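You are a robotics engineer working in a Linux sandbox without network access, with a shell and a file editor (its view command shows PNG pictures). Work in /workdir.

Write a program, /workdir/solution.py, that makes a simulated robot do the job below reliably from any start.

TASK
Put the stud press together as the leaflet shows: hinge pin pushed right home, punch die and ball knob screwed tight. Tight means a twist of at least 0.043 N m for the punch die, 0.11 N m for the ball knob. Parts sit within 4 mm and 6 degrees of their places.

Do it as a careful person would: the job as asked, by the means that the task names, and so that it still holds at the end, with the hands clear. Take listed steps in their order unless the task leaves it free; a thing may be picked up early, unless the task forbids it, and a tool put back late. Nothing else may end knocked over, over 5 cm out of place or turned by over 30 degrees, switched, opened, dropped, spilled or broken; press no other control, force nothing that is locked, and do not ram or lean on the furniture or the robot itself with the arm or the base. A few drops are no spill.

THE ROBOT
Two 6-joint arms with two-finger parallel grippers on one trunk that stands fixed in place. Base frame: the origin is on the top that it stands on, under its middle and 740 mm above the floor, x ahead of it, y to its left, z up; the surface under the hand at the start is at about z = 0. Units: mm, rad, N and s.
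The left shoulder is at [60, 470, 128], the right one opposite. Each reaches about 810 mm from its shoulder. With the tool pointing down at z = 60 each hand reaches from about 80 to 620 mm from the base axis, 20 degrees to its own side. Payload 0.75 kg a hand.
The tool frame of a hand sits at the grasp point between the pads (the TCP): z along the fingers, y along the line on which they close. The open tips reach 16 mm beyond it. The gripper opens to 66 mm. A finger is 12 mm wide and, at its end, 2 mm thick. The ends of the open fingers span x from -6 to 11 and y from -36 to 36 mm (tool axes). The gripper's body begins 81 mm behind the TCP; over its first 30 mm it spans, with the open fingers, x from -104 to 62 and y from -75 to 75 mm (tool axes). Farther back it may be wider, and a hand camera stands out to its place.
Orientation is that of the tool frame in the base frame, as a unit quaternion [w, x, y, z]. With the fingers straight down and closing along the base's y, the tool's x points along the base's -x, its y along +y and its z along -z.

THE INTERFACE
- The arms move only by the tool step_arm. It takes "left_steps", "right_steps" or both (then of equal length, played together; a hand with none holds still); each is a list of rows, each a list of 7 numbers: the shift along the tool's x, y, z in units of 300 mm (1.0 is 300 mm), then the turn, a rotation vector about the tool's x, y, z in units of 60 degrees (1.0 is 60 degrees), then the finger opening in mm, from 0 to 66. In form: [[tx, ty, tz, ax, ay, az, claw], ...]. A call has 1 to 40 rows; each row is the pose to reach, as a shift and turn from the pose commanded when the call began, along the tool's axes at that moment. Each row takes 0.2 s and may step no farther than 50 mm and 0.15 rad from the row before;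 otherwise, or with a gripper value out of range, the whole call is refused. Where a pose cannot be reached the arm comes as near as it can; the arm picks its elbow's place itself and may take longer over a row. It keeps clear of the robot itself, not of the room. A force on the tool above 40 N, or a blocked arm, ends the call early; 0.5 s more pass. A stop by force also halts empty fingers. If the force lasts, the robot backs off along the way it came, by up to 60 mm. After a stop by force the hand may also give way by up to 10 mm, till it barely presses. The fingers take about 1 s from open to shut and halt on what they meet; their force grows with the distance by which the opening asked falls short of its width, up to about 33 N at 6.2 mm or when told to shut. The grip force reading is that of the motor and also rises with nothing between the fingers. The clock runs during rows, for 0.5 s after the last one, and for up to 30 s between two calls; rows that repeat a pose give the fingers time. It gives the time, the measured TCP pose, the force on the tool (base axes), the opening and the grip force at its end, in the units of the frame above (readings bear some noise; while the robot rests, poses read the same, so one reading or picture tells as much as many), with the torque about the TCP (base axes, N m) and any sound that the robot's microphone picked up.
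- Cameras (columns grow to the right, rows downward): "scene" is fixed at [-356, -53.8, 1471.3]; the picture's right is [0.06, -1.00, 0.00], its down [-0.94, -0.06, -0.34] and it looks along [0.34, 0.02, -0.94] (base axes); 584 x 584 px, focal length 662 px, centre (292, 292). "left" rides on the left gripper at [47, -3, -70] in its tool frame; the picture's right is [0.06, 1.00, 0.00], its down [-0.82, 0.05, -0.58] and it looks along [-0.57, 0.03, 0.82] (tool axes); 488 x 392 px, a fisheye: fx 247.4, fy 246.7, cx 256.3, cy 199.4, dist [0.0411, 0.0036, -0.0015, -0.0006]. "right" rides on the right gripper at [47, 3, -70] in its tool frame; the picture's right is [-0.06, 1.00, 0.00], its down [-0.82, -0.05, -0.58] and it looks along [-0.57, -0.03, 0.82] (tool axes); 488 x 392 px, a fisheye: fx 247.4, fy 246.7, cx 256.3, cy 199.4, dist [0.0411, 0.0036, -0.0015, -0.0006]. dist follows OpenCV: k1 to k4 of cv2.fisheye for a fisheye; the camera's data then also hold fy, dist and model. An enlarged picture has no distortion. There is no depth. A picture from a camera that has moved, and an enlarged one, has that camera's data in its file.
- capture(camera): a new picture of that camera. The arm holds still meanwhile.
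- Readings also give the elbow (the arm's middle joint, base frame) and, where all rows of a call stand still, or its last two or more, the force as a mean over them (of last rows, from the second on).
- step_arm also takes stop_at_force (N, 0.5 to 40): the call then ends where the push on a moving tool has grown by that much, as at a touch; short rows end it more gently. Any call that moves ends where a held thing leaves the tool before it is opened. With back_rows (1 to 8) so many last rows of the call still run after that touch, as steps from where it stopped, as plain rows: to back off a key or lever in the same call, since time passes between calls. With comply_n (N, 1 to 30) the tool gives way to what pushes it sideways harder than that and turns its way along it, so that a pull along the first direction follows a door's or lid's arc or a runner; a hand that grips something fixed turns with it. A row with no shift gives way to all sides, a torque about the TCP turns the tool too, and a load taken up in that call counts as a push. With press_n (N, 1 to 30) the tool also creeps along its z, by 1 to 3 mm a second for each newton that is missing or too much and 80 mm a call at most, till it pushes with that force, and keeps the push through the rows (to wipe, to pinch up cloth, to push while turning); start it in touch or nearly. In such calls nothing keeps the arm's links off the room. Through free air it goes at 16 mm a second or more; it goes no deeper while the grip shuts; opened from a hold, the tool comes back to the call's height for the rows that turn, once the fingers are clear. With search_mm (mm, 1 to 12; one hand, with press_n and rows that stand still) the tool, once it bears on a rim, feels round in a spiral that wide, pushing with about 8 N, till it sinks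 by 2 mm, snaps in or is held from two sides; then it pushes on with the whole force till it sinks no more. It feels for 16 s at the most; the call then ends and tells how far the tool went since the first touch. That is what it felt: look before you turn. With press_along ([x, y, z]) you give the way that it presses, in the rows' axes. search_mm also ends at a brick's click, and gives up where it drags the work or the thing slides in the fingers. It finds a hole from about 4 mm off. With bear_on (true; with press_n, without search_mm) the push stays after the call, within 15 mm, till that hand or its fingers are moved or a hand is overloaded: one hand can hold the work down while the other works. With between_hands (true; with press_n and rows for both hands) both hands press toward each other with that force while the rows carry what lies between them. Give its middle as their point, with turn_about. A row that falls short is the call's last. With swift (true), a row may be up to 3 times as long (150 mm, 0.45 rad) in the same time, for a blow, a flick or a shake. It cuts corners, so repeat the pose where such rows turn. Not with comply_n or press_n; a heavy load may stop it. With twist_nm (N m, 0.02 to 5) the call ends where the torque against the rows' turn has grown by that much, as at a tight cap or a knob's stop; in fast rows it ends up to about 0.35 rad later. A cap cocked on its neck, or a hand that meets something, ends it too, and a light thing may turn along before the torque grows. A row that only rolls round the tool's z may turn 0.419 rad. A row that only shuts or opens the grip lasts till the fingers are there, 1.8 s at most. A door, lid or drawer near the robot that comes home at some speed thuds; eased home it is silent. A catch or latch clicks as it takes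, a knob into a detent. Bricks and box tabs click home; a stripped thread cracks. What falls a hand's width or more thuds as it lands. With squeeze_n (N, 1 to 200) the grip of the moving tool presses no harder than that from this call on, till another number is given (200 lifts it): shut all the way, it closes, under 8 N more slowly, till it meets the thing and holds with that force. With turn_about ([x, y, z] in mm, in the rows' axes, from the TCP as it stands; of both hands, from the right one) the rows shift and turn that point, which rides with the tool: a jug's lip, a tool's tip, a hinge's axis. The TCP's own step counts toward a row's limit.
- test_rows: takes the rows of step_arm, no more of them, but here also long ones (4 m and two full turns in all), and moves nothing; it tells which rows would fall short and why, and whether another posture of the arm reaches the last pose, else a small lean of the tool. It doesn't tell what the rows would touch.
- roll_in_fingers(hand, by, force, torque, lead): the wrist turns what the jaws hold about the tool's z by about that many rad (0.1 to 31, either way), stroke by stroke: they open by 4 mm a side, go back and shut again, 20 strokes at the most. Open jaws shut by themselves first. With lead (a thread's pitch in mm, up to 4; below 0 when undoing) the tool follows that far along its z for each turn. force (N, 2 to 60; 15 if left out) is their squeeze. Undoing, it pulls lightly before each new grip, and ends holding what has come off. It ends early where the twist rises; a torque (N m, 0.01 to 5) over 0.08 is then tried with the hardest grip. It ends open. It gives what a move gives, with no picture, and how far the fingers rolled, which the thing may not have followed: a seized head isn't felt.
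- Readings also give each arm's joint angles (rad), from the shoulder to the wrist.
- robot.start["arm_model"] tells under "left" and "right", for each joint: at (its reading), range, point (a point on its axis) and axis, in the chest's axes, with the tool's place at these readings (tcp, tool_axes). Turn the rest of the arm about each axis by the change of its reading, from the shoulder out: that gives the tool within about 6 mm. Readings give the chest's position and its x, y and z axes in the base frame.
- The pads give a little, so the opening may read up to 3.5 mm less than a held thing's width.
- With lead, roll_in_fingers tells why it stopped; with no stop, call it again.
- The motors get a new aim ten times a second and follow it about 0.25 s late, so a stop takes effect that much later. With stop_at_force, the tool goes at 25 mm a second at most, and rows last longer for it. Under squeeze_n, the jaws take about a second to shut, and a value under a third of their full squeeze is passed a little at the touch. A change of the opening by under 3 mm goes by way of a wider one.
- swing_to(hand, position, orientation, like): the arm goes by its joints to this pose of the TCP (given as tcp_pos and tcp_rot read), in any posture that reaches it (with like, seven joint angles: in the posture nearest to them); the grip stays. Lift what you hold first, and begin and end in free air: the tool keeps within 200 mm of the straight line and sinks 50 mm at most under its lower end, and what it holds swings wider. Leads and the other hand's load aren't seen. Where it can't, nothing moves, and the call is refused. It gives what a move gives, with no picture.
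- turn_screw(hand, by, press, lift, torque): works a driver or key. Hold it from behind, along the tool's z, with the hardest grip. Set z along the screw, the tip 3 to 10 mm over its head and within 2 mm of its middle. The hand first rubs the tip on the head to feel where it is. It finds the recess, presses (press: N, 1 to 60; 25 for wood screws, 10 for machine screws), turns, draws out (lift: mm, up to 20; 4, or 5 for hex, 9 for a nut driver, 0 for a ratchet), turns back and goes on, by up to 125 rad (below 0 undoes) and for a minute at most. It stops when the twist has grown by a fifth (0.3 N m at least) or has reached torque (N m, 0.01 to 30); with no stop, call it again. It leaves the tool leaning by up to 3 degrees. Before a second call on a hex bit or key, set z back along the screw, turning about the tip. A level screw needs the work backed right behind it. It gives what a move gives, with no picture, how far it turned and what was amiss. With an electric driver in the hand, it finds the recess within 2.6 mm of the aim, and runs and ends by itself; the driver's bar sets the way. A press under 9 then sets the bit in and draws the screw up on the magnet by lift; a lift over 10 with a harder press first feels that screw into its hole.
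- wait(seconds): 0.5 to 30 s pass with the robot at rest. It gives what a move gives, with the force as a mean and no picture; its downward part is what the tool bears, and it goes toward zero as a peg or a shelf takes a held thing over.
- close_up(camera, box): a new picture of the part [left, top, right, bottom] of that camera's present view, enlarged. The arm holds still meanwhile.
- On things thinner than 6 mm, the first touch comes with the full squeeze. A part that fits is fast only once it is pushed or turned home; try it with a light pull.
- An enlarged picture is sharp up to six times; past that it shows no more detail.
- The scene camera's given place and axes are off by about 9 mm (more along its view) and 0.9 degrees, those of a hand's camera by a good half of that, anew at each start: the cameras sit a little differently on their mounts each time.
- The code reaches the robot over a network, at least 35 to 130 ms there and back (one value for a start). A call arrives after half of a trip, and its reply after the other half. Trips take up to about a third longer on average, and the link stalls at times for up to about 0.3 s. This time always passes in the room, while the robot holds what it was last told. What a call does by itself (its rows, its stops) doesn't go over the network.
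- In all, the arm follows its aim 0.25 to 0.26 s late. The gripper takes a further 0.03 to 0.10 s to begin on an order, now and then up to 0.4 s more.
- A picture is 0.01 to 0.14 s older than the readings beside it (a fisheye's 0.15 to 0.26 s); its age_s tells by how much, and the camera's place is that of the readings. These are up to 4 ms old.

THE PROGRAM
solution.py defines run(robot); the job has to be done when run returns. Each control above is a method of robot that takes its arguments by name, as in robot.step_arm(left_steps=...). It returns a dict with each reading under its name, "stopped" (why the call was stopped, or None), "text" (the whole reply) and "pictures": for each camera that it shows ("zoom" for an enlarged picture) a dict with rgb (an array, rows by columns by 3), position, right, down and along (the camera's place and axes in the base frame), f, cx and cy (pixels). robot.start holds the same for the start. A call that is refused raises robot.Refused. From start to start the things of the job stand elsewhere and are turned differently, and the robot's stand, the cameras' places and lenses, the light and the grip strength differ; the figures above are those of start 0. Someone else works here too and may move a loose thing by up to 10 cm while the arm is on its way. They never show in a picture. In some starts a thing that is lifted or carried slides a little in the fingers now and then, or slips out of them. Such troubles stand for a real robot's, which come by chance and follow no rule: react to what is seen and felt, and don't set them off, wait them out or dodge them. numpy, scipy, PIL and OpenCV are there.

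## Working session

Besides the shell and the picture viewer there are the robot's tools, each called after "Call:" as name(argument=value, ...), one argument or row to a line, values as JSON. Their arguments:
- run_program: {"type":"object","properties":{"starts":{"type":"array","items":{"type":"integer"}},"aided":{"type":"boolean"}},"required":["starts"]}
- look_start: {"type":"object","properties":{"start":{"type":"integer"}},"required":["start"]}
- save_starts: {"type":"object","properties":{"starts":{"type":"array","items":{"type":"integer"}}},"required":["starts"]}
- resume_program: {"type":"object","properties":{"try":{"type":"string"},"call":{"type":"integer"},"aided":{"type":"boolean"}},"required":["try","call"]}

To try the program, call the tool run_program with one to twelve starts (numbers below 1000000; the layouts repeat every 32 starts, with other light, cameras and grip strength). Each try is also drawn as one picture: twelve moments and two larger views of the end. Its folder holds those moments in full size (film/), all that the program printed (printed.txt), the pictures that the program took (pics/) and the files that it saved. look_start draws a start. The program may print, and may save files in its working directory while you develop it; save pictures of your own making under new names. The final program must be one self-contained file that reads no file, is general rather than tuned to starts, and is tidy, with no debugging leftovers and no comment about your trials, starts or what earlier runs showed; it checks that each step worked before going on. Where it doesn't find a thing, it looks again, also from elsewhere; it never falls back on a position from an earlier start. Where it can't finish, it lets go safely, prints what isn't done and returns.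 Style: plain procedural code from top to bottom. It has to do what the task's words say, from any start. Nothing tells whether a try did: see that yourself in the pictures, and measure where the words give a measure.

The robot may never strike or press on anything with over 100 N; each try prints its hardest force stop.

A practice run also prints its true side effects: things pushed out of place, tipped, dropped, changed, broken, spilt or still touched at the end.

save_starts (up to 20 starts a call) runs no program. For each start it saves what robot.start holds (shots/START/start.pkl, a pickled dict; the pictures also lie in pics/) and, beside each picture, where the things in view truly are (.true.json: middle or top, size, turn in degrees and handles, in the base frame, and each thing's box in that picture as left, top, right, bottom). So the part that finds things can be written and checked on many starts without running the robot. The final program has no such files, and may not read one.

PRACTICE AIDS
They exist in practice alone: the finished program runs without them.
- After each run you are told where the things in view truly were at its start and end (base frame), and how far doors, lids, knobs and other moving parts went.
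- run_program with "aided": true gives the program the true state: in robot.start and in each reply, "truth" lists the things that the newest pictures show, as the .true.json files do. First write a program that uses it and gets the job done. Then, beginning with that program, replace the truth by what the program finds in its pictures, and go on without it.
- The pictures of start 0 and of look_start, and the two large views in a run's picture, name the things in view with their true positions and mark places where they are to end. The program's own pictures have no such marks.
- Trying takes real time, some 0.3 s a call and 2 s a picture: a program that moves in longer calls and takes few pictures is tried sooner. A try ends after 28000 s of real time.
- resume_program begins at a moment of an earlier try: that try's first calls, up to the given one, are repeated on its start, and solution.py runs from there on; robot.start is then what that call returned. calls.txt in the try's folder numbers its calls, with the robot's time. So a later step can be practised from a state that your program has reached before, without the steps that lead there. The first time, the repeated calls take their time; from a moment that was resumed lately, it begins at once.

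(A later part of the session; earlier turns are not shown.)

View /tmp/m.png

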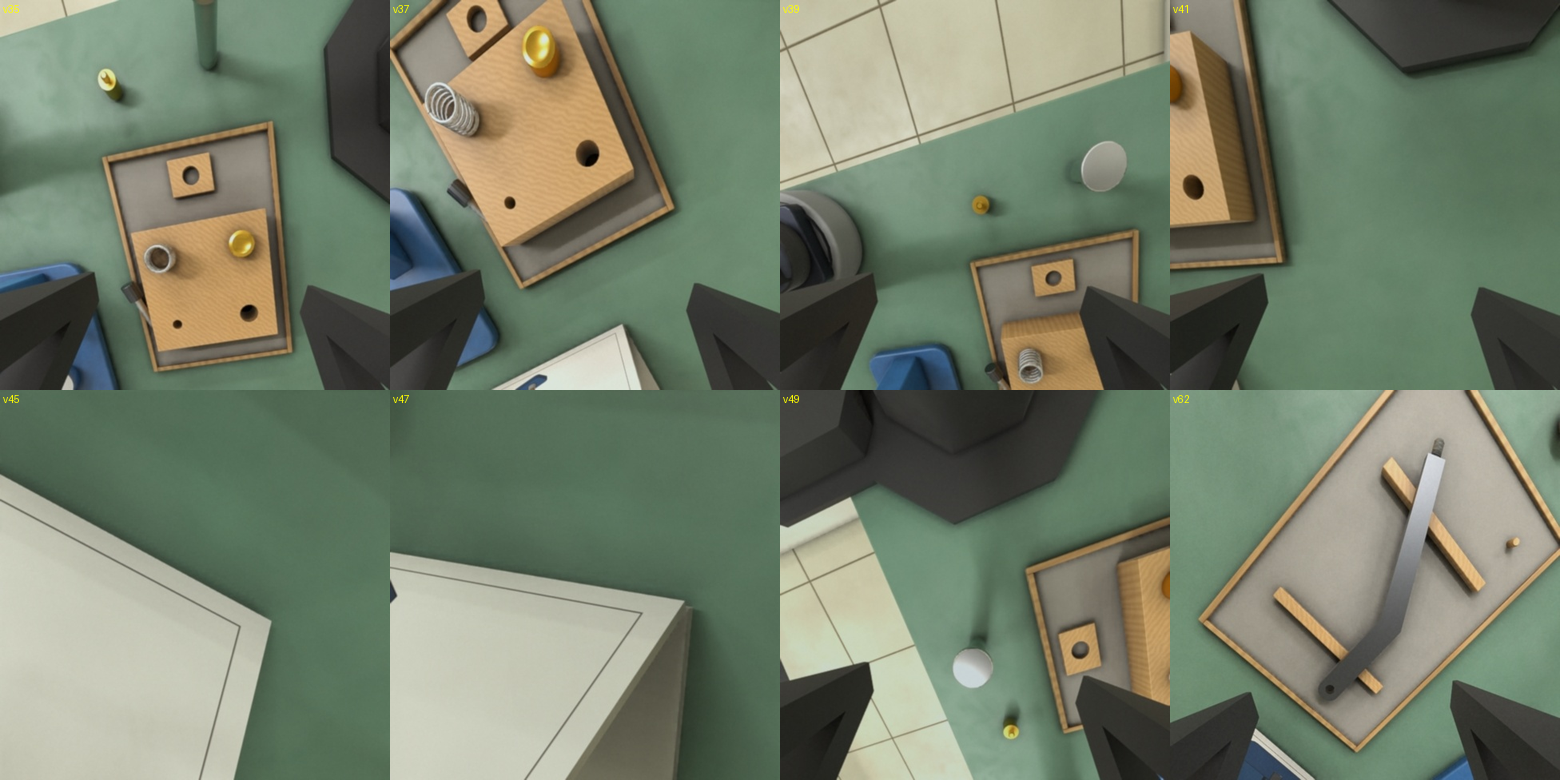

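```bash
cd /workdir && grep -n "spot ('pin'\|look_closely\|>> seek\|Setback\|!!" runs/052_start108/log.txt | cut -c1-170 | sed -n 28,175p | awk 'NR%3==0' | head -50; for r in 050_start44 051_start76 050_start76 051_start108; do [ -d runs/$r ] && echo $r && grep "spot ('pin'" runs/$r/log.txt | head -4; done; ls runs | tail -40 | tr '\n' ' '
```

```text
123:[125 454s]  look_closely ['pin', False, None]
132:[133 484s]  look_closely ['pin', False, None]
149:[140 515s]  spot ('pin', [(0.08, 0.53, [367.0, 197.0, 7.0]), (0.14, 0.38, [-53.0, 402.0, 7.0])])
159:[152 561s]  spot ('pin', [(0.08, 0.53, [367.0, 197.0, 7.0]), (0.14, 0.38, [-53.0, 402.0, 7.0])])
177:[159 605s]  spot ('pin', [(0.08, 0.53, [367.0, 197.0, 7.0]), (0.17, 0.31, [-55.0, 405.0, 2.0])])
194:[166 655s]  spot ('pin', [(0.09, 0.56, [370.0, -174.0, 7.0]), (0.08, 0.53, [367.0, 197.0, 7.0])])
203:[176 705s]  look_closely ['pin', False, None]
210:[185 728s] >> seek left ['pin'] [150, 230, 0]
227:[195 756s]  spot ('pin', [(0.1, 0.5, [363.0, 194.0, 10.0]), (0.11, 0.47, [-59.0, 126.0, 8.0])])
236:[205 792s]  spot ('pin', [(0.11, 0.47, [-59.0, 126.0, 8.0]), (0.07, 0.46, [107.0, 252.0, 18.0])])
244:[215 823s]  look_closely ['pin', False, None]
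256:[222 860s]  spot ('pin', [(0.14, 0.43, [-49.0, 396.0, 25.0]), (0.11, 0.37, [-60.0, 126.0, 4.0])])
264:[234 897s]  spot ('pin', [(0.14, 0.43, [-49.0, 396.0, 25.0]), (0.1, 0.37, [-60.0, 126.0, 4.0])])
272:[243 937s]  spot ('pin', [(0.14, 0.43, [-49.0, 396.0, 25.0]), (0.09, 0.4, [362.0, 110.0, 13.0])])
280:[251 978s]  spot ('pin', [(0.2, 0.38, [-52.0, 398.0, 11.0]), (0.09, 0.4, [362.0, 110.0, 13.0])])
288:[263 1026s]  look_closely ['pin', False, None]
299:[274 1070s]  look_closely ['pin', False, None]
310:[284 1102s]  look_closely ['pin', False, None]
318:[295 1125s]  spot ('pin', [(0.1, 0.55, [365.0, 192.0, 8.0]), (0.05, 0.49, [80.0, 245.0, 19.0])])
328:[303 1158s]  look_closely ['pin', False, None]
336:[314 1190s]  look_closely ['pin', False, None]
346:[322 1221s]  spot ('pin', [(0.08, 0.66, [370.0, 193.0, 6.0]), (0.07, 0.5, [120.0, -162.0, 15.0])])
356:[335 1271s]  look_closely ['pin', False, None]
369:[345 1318s]  spot ('pin', [(0.08, 0.66, [370.0, 193.0, 6.0]), (0.16, 0.43, [-49.0, 392.0, 19.0])])
379:[355 1360s]  look_closely ['pin', False, None]
388:[362 1399s]  spot ('pin', [(0.1, 0.63, [369.0, 193.0, 6.0]), (0.11, 0.43, [-92.0, -396.0, 13.0])])
395:[366 1434s]  !!! SETBACK not found: pin whole>look_round>look_round>seek>_sb
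407:[379 1477s]  spot ('pin', [(0.04, 0.53, [-81.0, 157.0, 8.0]), (0.04, 0.49, [81.0, 245.0, 22.0])])
421:[387 1509s]  spot ('pin', [(0.15, 0.33, [-44.0, 393.0, 15.0]), (0.07, 0.42, [370.0, 98.0, 16.0])])
431:[397 1541s]  look_closely ['pin', False, None]
445:[409 1581s]  spot ('pin', [(0.06, 0.58, [368.0, 62.0, 5.0]), (0.15, 0.33, [-44.0, 393.0, 15.0])])
455:[420 1626s]  look_closely ['pin', False, None]
463:[430 1671s]  spot ('pin', [(0.15, 0.33, [-44.0, 393.0, 15.0]), (0.07, 0.45, [372.0, 80.0, 17.0])])
470:[438 1716s]  spot ('pin', [(0.08, 0.46, [371.0, 80.0, 18.0]), (0.09, 0.42, [370.0, 98.0, 19.0])])
479:[449 1764s]  look_closely ['pin', False, None]
490:[455 1805s]  spot ('pin', [(0.09, 0.42, [370.0, 98.0, 19.0]), (0.19, 0.28, [-54.0, 396.0, 8.0])])
498:[466 1836s]  spot ('pin', [(0.08, 0.68, [366.0, 194.0, 6.0]), (0.07, 0.46, [102.0, 253.0, 17.0])])
507:[474 1867s]  look_closely ['pin', True, [[368.8, 193.2, 5.8], 'z', [-0.0, 0.99, -0.1], '', 'TRUE [202.0, 157.0, 16.0] in frame [-66.8, 107.0, 16.0] yaw -75.0 tilt 77'
556:[550 2060s]  look_closely ['spring', True, [[156.9, 199.0, 61.9], 'z', [-0.0, 0.0, 1.0], '', 'TRUE [155.0, 199.0, 61.0] in frame [-190.7, 83.6, 61.0] yaw -92.0 tilt 0
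586:[572 2111s]   look_closely ['spring', True, [[126.3, 118.5, 15.8], 'z', [0.0, -0.0, 1.0], '', 'TRUE [125.0, 118.0, 15.0] in frame [-147.9, 8.6, 15.0] yaw 8.0 tilt 0']
661:[660 2298s]    !!! SETBACK the punch slipped out of the left hand whole>fit_punch>fetch>stage>restage>put_down>go_to_best>drive>send>send>_sb
722:[770 2575s]  look_closely ['lever', True, [[187.9, -202.7, 23.5], 'z', [-0.0, -0.0, 1.0], '', 'TRUE [191.0, -204.0, 23.0] in frame [141.2, -147.8, 23.0] yaw -67.0 til
750:[830 2701s]    !!! SETBACK the fingers missed the pin whole>flip_first>fit_lever>stage>restage>take>close_on>_sb
762:[852 2747s]   look_closely ['pin', False, [[368.1, 193.1, 4.2], 'z', [0.11, 0.99, -0.1], '', 'TRUE [202.0, 157.0, 16.0] in frame [-128.3, 92.6, 16.0] yaw -75.0 tilt 7
772:[860 2769s]    spot ('pin', [(0.07, 0.74, [202.0, 158.0, 16.0]), (0.07, 0.44, [376.0, 85.0, 19.0])])
784:[885 2822s]  look_closely ['lever', False, [[391.8, -406.4, 5.7], 'z', [0.0, -0.0, -1.0], '', 'TRUE [419.0, -327.0, 5.0] in frame [382.0, -52.2, 5.0] yaw 179.0 tilt 9
794:[899 2861s]   look_closely ['lever', True, [[412.1, -331.3, 5.9], 'z', [-0.0, -0.0, -1.0], '', 'TRUE [419.0, -327.0, 5.0] in frame [382.0, -52.2, 5.0] yaw 179.0 tilt 
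837:[995 3067s]  look_closely ['lever', True, [[391.9, -404.5, 6.1], 'z', [-0.0, 0.0, 1.0], '', 'TRUE [399.0, -400.0, 5.0] in frame [425.0, -114.5, 5.0] yaw -178.0 tilt 9
849:[1006 3098s]    look_closely ['pin', True, [[176.2, 155.4, 17.8], 'z', [-0.99, -0.08, 0.13], '', 'TRUE [176.0, 155.0, 17.0] in frame [-143.5, 71.4, 17.0] yaw 93.0 til
050_start44
[43 124s]  spot ('pin', [(0.09, 0.86, [203.0, 157.0, 17.0]), (0.09, 0.37, [141.0, 305.0, 17.0])])
[45 144s]  spot ('pin', [(0.11, 0.86, [203.0, 157.0, 16.0]), (0.12, 0.39, [274.0, 275.0, 13.0])])
[47 154s]  spot ('pin', [(0.11, 0.86, [203.0, 157.0, 16.0]), (0.12, 0.39, [274.0, 275.0, 13.0])])
049_start6 049_start7 049_start8 049_start9 050_start0 050_start11 050_start14 050_start3 050_start33 050_start34 050_start36 050_start38 050_start42 050_start44 050_start47 050_start5 051_start64 051_start65 051_start66 051_start67 051_start68 051_start70 051_start71 051_start72 051_start73 051_start74 051_start75 051_start77 052_start101 052_start102 052_start104 052_start105 052_start107 052_start108 052_start109 052_start110 052_start111 052_start96 052_start98 052_start99 
```

```bash
cd /workdir && cat src/k_fetch.py
```

```text
# ---------------------------------------------------------------- fetching the parts

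# From how high, in degrees, some parts are best seen at their places.
VIEW_RISE = {"spring": (35, 55), "punch": (5, 30)}

# Where the lever may pass from hand to hand, and how the left hand then holds it.
MEETINGS = pose(p=[(260, -130, 330), (220, -170, 310), (290, -90, 340)])
EDGE_GRASPS = grasps_at([aimed(EY, side * EX, (54, 0, 0)) for side in (-1, 1)], 10, (0,), (24,))


def off_place(name, T):
    """How far a part at T is from its place: sideways, along its way there, and in tilt."""
    T = inv(place_of(name)) @ T
    if name == "lever":
        return norm(T[[0, 2], 3]), T[1, 3], norm(rotvec(T))
    return norm(T[:2, 3]), T[2, 3], np.arccos(np.clip(T[2, 2], -1, 1))


def in_place(name, short=2.5):
    """Tells whether a part was last seen at its place, or at most so far short of it."""
    aside, gap, tilt = off_place(name, world[name]) if name in world else (np.inf,) * 3
    return aside < {"spring": 4, "pin": 4, "knob": 7}.get(name, 2.5) and -3.5 < gap < short and tilt < 6 * DEG


def inspect(name, T):
    """Looks closely for a part at its place or on its way in near T. Notes its pose, and tells whether it was there."""
    hand = PARTS[name].hand
    park(other(hand))
    views = two_views(hand, name, place_of(name), 25, VIEW_RISE.get(name, (15, 60)))
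    anchors, place, gap = anchors_for(name, views), place_of(name), np.clip(off_place(name, T)[1], 0, 40)
    span, gap, tilt = (8, max(gap, 9), 0.002) if name == "knob" else (4, gap, 0.03)
    doubt, shifts = np.diag([2.5] * 3 + [tilt] * 3) ** 2, grid(span, 1.3, place, (-1, 0, 1) if name == "pin" else range(-3, 4))
    sways = SWAYS if name == "lever" else SWAYS[:1]
    fits = [home_in(name, views, place @ drawn_back(name, start) @ sways, shifts, doubt, *anchors)
            for start in (np.arange(0, gap + 7, 2.5) if name == "pin" else np.arange(0, gap + 4, 6))]
    T, share = max(fits, key=lambda fit: fit[1])
    if share > min(SURE[name], 0.5):
        world[name] = T
    return share > min(SURE[name], 0.5)


def locate(name):
    """Makes sure where a part is, and searches for it if it has gone."""
    T = world[name] if name in world else mislaid[name]
    aside, gap, _ = off_place(name, T)
    if aside < 20 and -15 < gap < max(PARTS[name].gaps) + 15 and inspect(name, T):
        return
    edges = MODELS[name]["edges"]
    resting_there = np.min(distance_to(obstacles([name], False), apply(T, edges[:, :3]), 30) - edges[:, 12]) < 7
    if not (resting_there and any(look_closely(name, T) for _ in range(2))):
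        forget(name)
        seek(nearer_hand(T[:3, 3]), [name], T[:3, 3] * (1, 1, 0), anyhow=True)


def free_spots(name, hand, avoid):
    """Spots on the table with room round them, within reach of this hand and of the part's own."""
    spots = np.stack(np.meshgrid(np.arange(0, 400, 15), np.arange(-400, 400, 15), 10.0), -1).reshape(-1, 3)
    room = distance_to(obstacles([name, "table"]), spots, 200)
    if len(avoid):
        room = np.minimum(room, norm(spots[:, None] - avoid[::7]).min(1))
    room -= min(MODELS[name]["radius"], 90)
    cost = 30 * ramp(room, 70, 0) ** 2
    for side in (hand, PARTS[name].hand):
        far = norm(spots[:, :2] - SHOULDER[side][:2])
        cost += 30 * ramp(far, 420, 680) ** 2 + 20 * ramp(far, 290, 150)
    chosen = []
    for i in np.argsort(cost):
        if room[i] > 15 and len(chosen) < 4 and all(norm(spots[i] - spots[k]) > 70 for k in chosen):
            chosen.append(i)
    return spots[chosen] * (1, 1, 0), cost[chosen]


def stations(name, hand, avoid=()):
    """Poses in which a part can be put down, and how hard it is to take it from each for its place."""
    yaws = turn(EZ, np.arange(0, 360, 45) * DEG)
    if name == "knob":
        rests = [(np.eye(4), 0)] + [(T @ turn(EY, tilt * DEG), tilt) for tilt in (20, 45, 90) for T in yaws[::2]]
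        rests = [(moved(T, z=16), price) for T, price in rests]
    elif name in ("lever", "pin"):
        rests = [(T @ rest, 0) for rest in RESTS[name][0][:1] + FALLEN[name][:1] for T in yaws]
    else:
        rests = [(T @ FALLEN[name][0], 10) for T in yaws] + [(RESTS[name][0][0], 0)] * (name != "cup")
    found = [(moved(T, *spot_), price + 0.3 * cost) for spot_, cost in zip(*free_spots(name, hand, avoid)) for T, price in rests]
    if name == "punch" and "ram" in mounted:
        found.append((world["ram"] @ shift(0, 0, 95.8) @ RESTS[name][0][0], -5))
    part = PARTS[name]
    usual = [grasp for grasp in part.fitting if grasp.opening == part.fitting[0].opening][::-2][:6]
    taking = [min(rate_grasp(part.hand, name, T, grasp)[0] for grasp in usual) for T, _ in found]
    return np.array([T for T, _ in found]), np.array([price for _, price in found]) + np.minimum(taking, 90)


def rate_stations(hand, name, grip, opening, places, prices):
    """The tool poses that put a part, held so, down at one of the stations, and the cost of each."""
    solids = surroundings(hand, [name, other(hand)])
    for count, rise in ((14, 0), (14, 3.5), (14, 7), (60, 3.5)):
        best = np.argsort(prices)[:count]
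        tools = moved(places[best, None] @ spins_of(name) @ inv(grip), z=rise).reshape(-1, 4, 4)
        ways = np.stack([tools, moved(tools, z=25), back(tools, 40)], 1)
        cost = rate_poses(hand, ways, solids, opening, want=8, need=-1.5)
        if np.isfinite(cost).any():
            break
    return tools, cost + 5 * rise + np.repeat(prices[best], len(spins_of(name)))


def put_down(hand, places, prices):
    """Sets the held part down at the best of the stations."""
    arm = arms[hand]
    tools, cost = rate_stations(hand, arm.held, arm.grip, arm.wide, places, prices)
    tool = tools[go_to_best(hand, moved(tools, z=25), cost)]
    arm.way_out = moved(tool, z=25)
    slide(hand, moved(tool, z=8), 6)
    settle(hand, moved(tool, z=8), 1.2, 3)
    if tool[2, 3] > 150:
        gauge(hand, [zoom(hand, held_pose(hand)[:3, 3] - 20 * EZ, 45)], 0.005)
        tool = moved(tool_pose(hand), *(places[np.argmax(places[:, 2, 3])] - held_pose(hand))[:3, 3])
        settle(hand, moved(tool, z=5), 1.0, 3)
        arm.wide = max(arm.wide, arm.width + 15)
    for _ in range(2):
        slide(hand, moved(tool, z=-1.5), 2)
        if tool_pose(hand)[2, 3] < tool[2, 3] + 1.2:
            break
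    let_go(hand)


def lift(hand):
    """Lifts the held part clear; a pin that sticks in the frame is drawn out along its axis."""
    sticks = arms[hand].held == "pin" and off_place("pin", held_pose(hand))[0] < 5
    slide(hand, moved(tool_pose(hand), *32 * (place_of("pin")[:3, 2] if sticks else EZ)), 5)


def restage(name, avoid=(), need=0.5):
    """Shifts a part to where it is easier to take, out of the way of the points to avoid. Tells whether it could."""
    T, plans = world[name], []
    for hand in HANDS:
        picks = [(*rate_grasp(hand, name, T, grasp, need=need), grasp) for grasp in PARTS[name].shifting]
        picks = sorted([pick for pick in picks if np.isfinite(pick[0])], key=lambda pick: pick[0])[:12]
        if picks:
            places, prices = stations(name, hand, avoid)
            for cost, tool, grasp in picks:
                cost += rate_stations(hand, name, inv(grasp.pose), grasp.opening, places, prices)[1].min()
                plans.append((cost + link.dice.uniform(0, 3), hand, tool, grasp, places, prices))
    cost, hand, tool, grasp, places, prices = min(plans, key=lambda plan_: plan_[0], default=[np.inf] * 6)
    if np.isfinite(cost):
        park(other(hand))
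        take(hand, name, tool, grasp)
        lift(hand)
        put_down(hand, places, prices)
        locate(name)
    return np.isfinite(cost)


def make_room(name, avoid=np.zeros((0, 3))):
    """Shifts the nearest loose neighbour of a part that the fingers cannot get at.

    Where that would not help, the fingertips wedge their way in beside the part.
    """
    T = world[name]
    hemmed = any(np.isfinite(rate_grasp(hand, name, T, grasp, LOOSE)[0]) for grasp in PARTS[name].shifting for hand in HANDS)
    for apart, neighbour in sorted((norm((world[near] - T)[:2, 3]), near) for near in LOOSE
                                   if near in world and near not in mounted + [name]):
        if hemmed and apart < 160:
            locate(neighbour)
            if restage(neighbour, np.vstack([avoid, T[:3, 3] * (1, 1, 0) + grid(90, 6)])):
                return
    if not restage(name, avoid, -3):
        raise Setback(f"there is no way to take the {name}")


def stage(name):
    """Sees to it that a part, just located, lies where it can be taken for its place. Returns tool pose and grasp."""
    for limit in [42, 55] * (name != "lever") + [np.inf] * 3:
        cost, tool, grasp = choose_grasp(name, world[name])
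        if cost < limit:
            return tool, grasp
        if not restage(name):
            if np.isfinite(cost):
                return tool, grasp
            make_room(name)
    raise Setback(f"the {name} could not be laid ready")


def pass_lever(giver, grasps, look):
    """Holds the lever out level, and lets the other hand take it by the handiest of the grasps."""
    taker, arm = other(giver), arms[giver]
    park(taker)
    poses = (MEETINGS[:, None, None] @ SPINS[:, None] @ turn(EX, [0, np.pi]) @ shift(-87, -16, 0)).reshape(-1, 4, 4)
    costs = np.array([rate_poses(taker, approach(poses @ grasp.pose), obstacles(), grasp.opening) for grasp in grasps])
    tools = poses @ inv(arm.grip)
    best = go_to_best(giver, tools, costs.min(0) + rate_poses(giver, tools[:, None], obstacles(), load=load_of(giver)))
    settle(giver, tools[best], 2, 3)
    grasp, world["lever"] = grasps[costs[:, best].argmin()], held_pose(giver)
    tool = world["lever"] @ grasp.pose
    if look:
        take(taker, "lever", tool, grasp)
    else:
        travel(taker, back(tool, 45), opening=grasp.opening)
        close_on(taker, "lever", tool, grasp)
    arm.held, arms[taker].origin = None, arm.origin
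    let_go(giver)


def turn_lever_over():
    """The left hand takes the lever from the right by its edge, and gives it back with its other face up."""
    grasps = [grasp for grasp in PARTS["lever"].fitting if not wrong_face("lever", grasp) and not grasp.price]
    grasp = min(grasps, key=lambda way: rate_place("right", "lever", inv(way.pose), way.width, (0, 28))[1].min())
    pass_lever("right", EDGE_GRASPS, False)
    pass_lever("left", [grasp], True)
    park("left")


def fetch(name):
    """Takes up a part that has just been located, so that it can be put in its place. Tells in which hand."""
    hand = PARTS[name].hand
    tool, grasp = stage(name)
    park(other(hand))
    take(hand, name, tool, grasp)
    lift(hand)
    if wrong_face(name, grasp):
        turn_lever_over()
    return hand


def clear_hands():
    """Backs both hands out of the work, puts down what they hold and parks them."""
    for hand, arm in arms.items():
        if not arm.held:
            set_fingers(hand, max(arm.opening, arm.wide))
        withdraw(hand)
    for hand in sorted(HANDS, key=lambda side: bool(arms[side].held)):
        if arms[hand].held:
            places, prices = stations(arms[hand].held, hand)
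            origin = arms[hand].origin
            if arms[hand].held != "knob" and off_place(arms[hand].held, origin)[0] > 25:
                places, prices = np.array([origin, *places]), np.append(prices.min(initial=50) - 1, prices)
            put_down(hand, places, prices)
        park(hand)
```

```bash
cd /workdir && cat src/i_hold.py
```

```text
# ---------------------------------------------------------------- taking and holding

def grasps_at(poses, width, shorts, rooms=(14,), price=0.0):
    """Ways to take a part where it is so wide, from tool poses in its axes.

    The TCP stays one of the `shorts` before the pose, and the fingers open by one of the `rooms` more than
    the width. The first of each is the best.
    """
    return [SimpleNamespace(pose=back(T, short), width=width, opening=min(width + room, 66),
                            price=price + 5 * (short - shorts[0]) + 0.7 * (rooms[0] - room))
            for T in poses for short in shorts for room in rooms]


def across(height, leans):
    """Tool poses at that height on a round part's axis. A lean above 0 has the camera on its upper side."""
    return shift(0, 0, height) @ turn(EY, np.pi + np.asarray(leans) * DEG)


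def endwise(height, asides=(0,), spins=(0,)):
    """Tool poses at that height on a round part's axis, with the fingers closing along that axis."""
    return [standing(0, 0, height, spin * DEG) @ aimed(EX, side * EY) @ shift(aside - PAD_X, 0, 0)
            for side in (-1, 1) for spin in spins for aside in asides]


def flat_on(x, y, course, leans):
    """Tool poses across the lever where its bar runs so many degrees off its x, from either face and either way round."""
    return [standing(x, y, 0, (course + way) * DEG) @ turn(EX, face * DEG) @ turn(EY, lean * DEG)
            for face in (180, 0) for way in (0, 180) for lean in leans]


ALL_ROUND, SIDE_ON = np.arange(-165, 181, 15), np.array([60, 75, 90, 105, 120, -60, -75, -90, -105, -120])

# For each part: the hand that puts it in and its squeeze (N), how far it may swivel between the pads,
# the gaps (mm along its way) at which that hand needs room, the grasps that suit its place,
# and others that serve to shift it first.
PARTS = {
    "cup": SimpleNamespace(
        hand="left", squeeze=200, swivel=0.03, gaps=(0, 22),
        fitting=grasps_at(across(25.3, [-50, -55]), 22, (11,)),
        shifting=grasps_at(across(22, ALL_ROUND), 22, (8, 10, 13), (14, 8))
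        + grasps_at(endwise(14.4), 28.8, (9, 13), (14, 8), 20)),
    "spring": SimpleNamespace(
        hand="left", squeeze=200, swivel=0.012, gaps=(0, 15),
        fitting=grasps_at(across(23, [-30, -45, 30, 45]), 22, (9,))
        + grasps_at(across(19, [-60, -75, 60, 75]), 22, (8,), price=4),
        shifting=grasps_at(across(15, ALL_ROUND), 22, (7, 9, 13), (14, 8))
        + grasps_at(endwise(15), 30, (8, 13), (14, 8), 20)),
    "ram": SimpleNamespace(
        hand="left", squeeze=200, swivel=0.1, gaps=(0, 45, 95),
        fitting=grasps_at(across(91.7, [-30, -45, 30, 45]), 27, (9,), (17,))
        + grasps_at(across(91.7, [-60, 60]), 27, (8,), (17,), 4),
        shifting=grasps_at(across(91.7, [0, -30, 30, -45, 45, -60, 60]), 27, (8,))
        + grasps_at(across(58, SIDE_ON), 16, (7, 9, 12), (14, 8))
        + grasps_at([*across(14, [135, -135]), *across(40, SIDE_ON), *across(76, SIDE_ON)], 16, (8, 12), price=8)),
    "punch": SimpleNamespace(
        hand="left", squeeze=20, swivel=0.03, gaps=(0, 14),
        fitting=grasps_at(across(18, [100, 105, 110]), 15, (9, 10.5, 12)),
        shifting=grasps_at(across(16, ALL_ROUND), 15, (10, 11.5, 13.5), (14, 9))
        + grasps_at(endwise(15.3, (-3, 0, 3)), 29.7, (10, 12), (14, 8), 30)),
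    "lever": SimpleNamespace(
        hand="right", squeeze=200, swivel=0.1, gaps=(0, 28),
        fitting=grasps_at(flat_on(95, 10, 30, [0]), 20, (5, 8, 12), (16,)),
        shifting=grasps_at(flat_on(95, 10, 30, [0]), 20, (5, 8, 12), (16,))
        + grasps_at(flat_on(95, 10, 30, [-45, -25, 25, 45]), 20, (8, 12), (16, 9), 20)
        + grasps_at(flat_on(64, 0, 0, [-45, -25, 0, 25, 45]) + flat_on(116, 22, 30, [-45, -25, 0, 25, 45]), 19, (8, 12), price=25)),
    "pin": SimpleNamespace(
        hand="left", squeeze=200, swivel=0.1, gaps=(8, 45),
        fitting=grasps_at(across(48, [75, 82, 90, 97, 105, 112]), 15.7, (6, 8, 9.5, 11), (13, 8)),
        shifting=grasps_at(across(47, SIDE_ON), 15.7, (7, 9.5, 11), (13, 8))
        + grasps_at([*across(12, SIDE_ON), *across(25, SIDE_ON)], 7.8, (10, 12), price=12)
        + grasps_at(endwise(47.4, (-3, 3), (0, 5)), 17.6, (19,), (12,), 18)),
    "knob": SimpleNamespace(
        hand="right", squeeze=24, swivel=0.002, gaps=(0, 30),
        fitting=grasps_at(across(0, [0]), 32, (3,), (18, 11)),
        shifting=grasps_at(across(0, ALL_ROUND), 32, (3, 9), (18, 10))),
}


def spins_of(name):
    """The turns about its own axis that leave a part as it is."""
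    return np.eye(4)[None] if name == "lever" else SPINS


def drawn_back(name, gaps):
    """The shifts, in a part's axes, back along the way by which it goes to its place."""
    return shift(0, gaps, 0) if name == "lever" else shift(0, 0, gaps)


def approach(tools):
    """Each tool pose with the poses that lead up to it."""
    return np.stack([tools, back(tools, 20), back(tools, 45)], 1)


def sunk_by(name, T):
    """How deep a part at T seems to lie in what is under it, up to 4 mm."""
    edges, rises = MODELS[name]["edges"], np.arange(0, 4.5, 0.5)
    edges = edges[np.abs(edges[:, 3:6] @ T[2, :3]) < 0.7]
    edges = edges[np.argsort(apply(T, edges[:, :3])[:, 2] - edges[:, 12])[:len(edges) // 2]]
    edges = edges[::len(edges) // 60 + 1]
    gaps = distance_to(obstacles([name], False), apply(moved(T, z=rises), edges[:, :3]).reshape(-1, 3), 20)
    return rises[np.argmin(np.sum(gaps.reshape(len(rises), -1) < edges[:, 12] - 0.2, 1))]


def rate_grasp(hand, name, T, grasp, skip=(), need=0.5):
    """The cost of taking a part at T in this way, and the best tool pose for it.

    Where a part seems sunk into what it lies on, the hand will seem so too.
    """
    tools = T @ spins_of(name) @ grasp.pose
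    ways = approach(moved(tools, z=sunk_by(name, T)))
    cost = rate_poses(hand, ways, obstacles([name, *skip]), grasp.opening, want=8, need=need)
    return cost.min() + grasp.price, tools[cost.argmin()]


def rate_place(hand, name, grip, width, gaps):
    """For each spin of a part held so: the tool poses at those gaps from its place, and their cost."""
    tools = place_of(name) @ spins_of(name)[:, None] @ drawn_back(name, np.array(gaps)) @ inv(grip)
    inside = {"ram": "spring", "punch": "ram", "knob": "lever"}.get(name)
    return tools, rate_poses(hand, tools, surroundings(hand, [name, inside]), width + 8, want=9, need=-2)


def wrong_face(name, grasp):
    """Tells whether a grasp has the lever from the face that the pin has to come from."""
    return name == "lever" and grasp.pose[2, 2] > 0


def choose_grasp(name, T):
    """The best way to take a part at T so that it can be put in its place: cost, tool pose and grasp."""
    part, best = PARTS[name], (np.inf, None, None)
    for grasp in sorted(part.fitting, key=lambda grasp: grasp.price):
        cost, tool = rate_grasp(part.hand, name, T, grasp) if grasp.price < best[0] else (np.inf, None)
        if cost < best[0] and not wrong_face(name, grasp):
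            cost += rate_place(part.hand, name, inv(grasp.pose), grasp.width, part.gaps)[1].min()
        if cost < best[0]:
            best = cost, tool, grasp
    return best


def reach_in(hand, tool):
    """Brings the open fingers from just before a tool pose to it."""
    slide(hand, back(tool, 8), 10)
    settle(hand, back(tool, 8), 1.2, 3)
    slide(hand, tool, 4)
    settle(hand, tool, 1.0, 3)


def last_look(hand, name, tool, opening):
    """Stops just before a tool pose at a part, and corrects it by where the hand's own camera sees the part."""
    model, T = MODELS[name], world[name]
    travel(hand, back(tool, 45), opening=opening)
    settle(hand, back(tool, 45), 2.5, 2)
    view = zoom(hand, apply(T, model["middle"]), model["radius"] + 12)
    shifts = grid(7, 1, facing(camera_pose(view), T[:3, 3]))
    seen, share = home_in(name, [view], [T], shifts, np.diag([2.5, 2.5, 1.2, 0.004, 0.004, 0.03]) ** 2, slack=0.3)
    if share < (0.3 if name in mounted else 0.45):
        raise Setback(f"the {name} is not where it was")
    return seen @ inv(T) @ tool, seen


def take(hand, name, tool, grasp):
    """Takes a part at about this tool pose."""
    tool, world[name] = last_look(hand, name, tool, grasp.opening)
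    close_on(hand, name, tool, grasp)


def close_on(hand, name, tool, grasp):
    """Reaches in from just before a tool pose and closes the fingers on a part."""
    arm = arms[hand]
    arm.way_out, arm.wide = back(tool, 45), grasp.opening
    reach_in(hand, tool)
    miss = offset(np.eye(4), inv(tool_pose(hand)) @ tool)
    drive(hand, [], 0, rest=1, squeeze_n=PARTS[name].squeeze)
    if not -6 < arm.gap - grasp.width < 2.5:
        raise Setback(f"the fingers missed the {name}")
    arm.origin = world.pop(name)
    arm.grip = arm.sure_grip = nudge(np.eye(4), miss * (1, 0, 1, 0, 1, 0)) @ inv(tool) @ arm.origin
    arm.held, arm.width, arm.way_out = name, arm.gap, None


def held_pose(hand):
    return tool_pose(hand) @ arms[hand].grip


def open_up(hand):
    """Takes the strain off the arm and opens the fingers."""
    arm = arms[hand]
    relax(hand)
    if arm.held:
        world[arm.held], arm.held = held_pose(hand), None
    arm.way_out = back(tool_pose(hand), 40)
    set_fingers(hand, arm.wide)


def withdraw(hand):
    """Goes back to where the hand was last in free air."""
    arm = arms[hand]
    way_out, arm.way_out = arm.way_out, None
    if way_out is not None:
        slide(hand, way_out, 4 if arm.held else 8)


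def let_go(hand):
    open_up(hand)
    withdraw(hand)


def anchored(views, name, askew=0.003):
    """The cameras' poses as the edges of a known thing in the views tell them, and how far off each may be."""
    T, doubt, cameras, slacks = world[name], np.diag([2.0] * 3 + [askew] * 3) ** 2, [], []
    for view in views:
        camera = camera_pose(view)
        aim = apply(camera, pixel_rays(view, np.array(view["rgb"].shape[1::-1]) / 2))
        seen, share = home_in(name, [view], [T], grid(4, 0.8, facing(camera, aim)), doubt, slack=0.01)
        sure = share > (0.3 if name == "lever" else 0.36) and norm((seen - T)[:3, 3]) < 3.8 + 1.7 * (share > 0.7)
        cameras.append(T @ inv(seen) @ camera if sure else camera)
        slacks.append(0.15 if sure else 1.5)
    return cameras, slacks


def anchors_for(name, views):
    """The cameras, anchored on the thing that a part goes on. Where that is the lever, notes how it has swung."""
    if name != "knob":
        return anchored(views, "frame")
    place = place_of("lever")
    T, share = home_in("lever", views, place @ SWAYS, grid(6, 1.3, place @ STUD), np.diag([1.0] * 3 + [0.03] * 3) ** 2)
    if share > 0.3:
        world["lever"] = T
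    return anchored(views, "lever")


def gauge(hand, views, swivel=None):
    """Measures in the views where the held part is, against the thing that it goes on. Returns the anchored cameras.

    One view leaves much in doubt, so it is always weighed against the last grip that was known for sure.
    Near the spring, whose coils look like its tip, the ram keeps the height that was measured before.
    """
    arm, tool = arms[hand], tool_pose(hand)
    anchors, swivel = anchors_for(arm.held, views), swivel or PARTS[arm.held].swivel
    axes = carry(tool[:3, :3] @ (arm.sure_grip[:3, 3] - 6 * EZ)) @ np.kron(np.eye(2), tool[:3, :3])
    free = np.array([1, 1, 0.1 if arm.held == "ram" and held_pose(hand)[2, 3] < HEAD_TOP + 42 else 1, 1, 1, 1])
    doubt = axes @ np.diag([2.2, 1.3, 1.7, 0.002, swivel, 0.004]) ** 2 @ axes.T * np.outer(free, free)
    pivot, fits = tool @ shift(0, 0, 8), []
    for span, steps in ((4, (0, -1, 1)), (14, (0, -1, 1, -2, 2, -3.2, 3.2, -5, 5))):
        turns = turn(EY, 0.7 * swivel * np.array(steps if swivel > 0.01 else [0]))
        guesses = pivot @ turns @ inv(pivot) @ tool @ arm.sure_grip
        shifts = grid(span, 1.3, tool @ SIDEWAYS, (-3.9, -2.6, -1.3, 0, 1.3, 2.6, 3.9) if arm.held == "knob" else (-1.3, 0, 1.3))
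        fits.append(home_in(arm.held, views, guesses, shifts * free[:3], doubt * (span / 4) ** 2, *anchors))
        if fits[0][1] > 0.75:
            break
    T, share = fits[-1] if fits[-1][1] > fits[0][1] + 0.1 else fits[0]
    if share < 0.25:
        raise Setback(f"the {arm.held} cannot be made out in the fingers")
    arm.grip = inv(tool) @ T
    arm.sure_grip = arm.grip if len(views) > 1 else arm.sure_grip
    return anchors
```

```bash
cd /workdir && tail -48 runs/052_start105/log.txt | cut -c1-260; cat runs/052_start105/printed.txt | tail -5
```

```text
[805 1753s]   roll ['right', 4.45, 'q5', 0.28, 'T', 0.09, 'gap', 29.4, 19.0, 'tcp', [151.9, 0.3, 272.9]]
[808 1758s]   roll ['right', -2.04, 'q5', -1.75, 'T', 0.07, 'gap', 45.5, 0.1, 'tcp', [152.1, 0.4, 272.7]]
[813 1769s]      > step_arm {'twist_nm': 0.14} stopped in row 21 (right hand): the torque grew by the amount asked; the commanded pose is now the measured one []
[813 1769s]   roll ['right', 4.45, 'q5', 0.3, 'T', 0.11, 'gap', 29.9, 21.2, 'tcp', [151.1, 2.0, 274.1]]
[816 1773s]  >> locate knob
[820 1782s]        fit lever [818, 820] 0.8 moved [0.0, -0.3, 0.5, 0.2, 0.1, 0.1]
[820 1782s]        fit lever [818] 0.92 moved [-0.1, -0.6, 1.5, 0.0, 0.0, 0.0]
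[820 1782s]        fit lever [820] 0.65 moved [0.3, -0.3, -0.4, 0.0, 0.0, -0.0]
[820 1782s]   anchors_for ['knob', [0.15, 0.15], [147.4, 0.1, 264.6]]
[820 1782s]   anchors_for ['knob', [0.15, 0.15], [147.4, 0.1, 264.6]]
[820 1782s]        fit knob [818, 820] 0.92 moved [2.6, -2.1, 2.1, 0.0, -0.0, 0.0]
[820 1782s]        fit knob [818, 820] 0.92 moved [-1.2, 1.4, -0.7, 0.0, -0.0, 0.0]
[820 1782s]        fit knob [818, 820] 0.92 moved [-4.9, 4.9, -3.5, 0.0, -0.0, 0.0]
[820 1782s]   inspect ['knob', True, [[314.7, -123.6, 266.8], 'z', [0.63, -0.61, 0.48], 'aside 0.4 gap 4.0 tilt 0.0', 'TRUE [317.0, -126.0, 268.0] in frame [152.4, -1.1, 268.0] yaw 62.0 tilt 61']]
[820 1782s] CHECKPOINT knob call 820 real 2809 cpu 238
[820 1782s] >> straighten_lever
[824 1792s]       fit frame [822] 0.82 moved [0.7, 0.9, -0.2, 0.1, -0.1, 0.4]
[824 1792s]       fit frame [824] 0.85 moved [-0.6, 1.1, 0.7, 0.2, -0.1, 0.3]
[824 1792s]       fit lever [822, 824] 0.93 moved [0.2, -0.1, 0.7, -0.1, -0.0, -0.4]
[824 1792s]  lever_sway [1.43, [147.1, -1.4, 265.7], 'TRUE [317.0, -126.0, 268.0] in frame [152.4, -1.1, 268.0] yaw 62.0 tilt 61']
[824 1792s] >> locate pin
[829 1804s]       fit frame [827] 0.85 moved [0.2, 1.0, 1.6, 0.1, -0.0, 0.2]
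[829 1804s]       fit frame [829] 0.68 moved [0.7, 1.9, 1.6, 0.0, 0.0, 0.1]
[829 1804s]  anchors_for ['pin', [0.15, 0.15], '']
[829 1804s]  anchors_for ['pin', [0.15, 0.15], '']
[829 1804s]       fit pin [827, 829] 0.76 moved [1.1, 0.8, 0.4, 0.5, 0.2, -0.6]
[829 1804s]       fit pin [827, 829] 0.77 moved [-0.7, -0.9, 0.4, 0.5, 0.3, -0.7]
[829 1804s]       fit pin [827, 829] 0.78 moved [-2.4, -2.7, 0.4, 0.4, 0.3, -0.7]
[829 1804s]  inspect ['pin', True, [[172.6, 22.6, 198.8], 'z', [0.7, 0.71, 0.0], 'aside 0.5 gap 1.4 tilt 0.7', 'TRUE [175.0, 22.0, 199.0] in frame [-52.6, 6.7, 199.0] yaw 135.0 tilt 90']]
[829 1804s] >> fit_pin
[835 1817s]  >> locate pin
[839 1829s]        fit frame [837] 0.82 moved [0.1, 0.9, 0.5, 0.1, -0.0, 0.2]
[839 1829s]        fit frame [839] 0.75 moved [-0.7, 0.9, -0.2, -0.0, 0.1, 0.2]
[839 1829s]   anchors_for ['pin', [0.15, 0.15], '']
[839 1829s]   anchors_for ['pin', [0.15, 0.15], '']
[839 1829s]        fit pin [837, 839] 0.74 moved [0.6, -0.1, 0.3, 0.7, -0.5, 0.2]
[839 1829s]        fit pin [837, 839] 0.68 moved [-1.2, -1.8, 0.8, 0.1, 0.1, -0.3]
[839 1829s]        fit pin [837, 839] 0.28 moved [0.5, 1.0, 1.2, 0.2, 0.3, 0.3]
[839 1829s]   inspect ['pin', True, [[171.8, 21.9, 199.0], 'z', [0.69, 0.72, 0.02], 'aside 0.6 gap 0.3 tilt 0.9', 'TRUE [174.0, 21.0, 199.0] in frame [-52.6, 5.3, 199.0] yaw 135.0 tilt 90']]
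[839 1829s] >> clear_hands
[842 1838s] END ['cup', 'spring', 'ram', 'punch', 'lever', 'knob', 'pin'] real 2874 cpu 244
[843 1838s]     cup TRUE [209.0, -20.0, 35.0] in frame [1.1, 0.1, 35.0] yaw -73.0 tilt 0
[843 1838s]     spring TRUE [209.0, -19.0, 165.0] in frame [0.4, 0.8, 165.0] yaw 1.0 tilt 0
[843 1838s]     ram TRUE [208.0, -19.0, 140.0] in frame [-0.3, 0.1, 140.0] yaw -164.0 tilt 0
[843 1838s]     punch TRUE [208.0, -19.0, 85.0] in frame [-0.3, 0.1, 85.0] yaw 150.0 tilt 0
[843 1838s]     lever TRUE [238.0, -49.0, 229.0] in frame [42.1, -0.6, 229.0] yaw 46.0 tilt 61
[843 1838s]     pin TRUE [174.0, 21.0, 199.0] in frame [-52.6, 5.3, 199.0] yaw 135.0 tilt 90
[843 1838s]     knob TRUE [318.0, -125.0, 267.0] in frame [152.4, 0.3, 267.0] yaw 62.0 tilt 61
Setback: the pin slipped out of the left hand
Setback: the fingers missed the pin
Setback: the lever slipped out of the right hand
Setback: the knob does not sit right
The stud press is put together.
```

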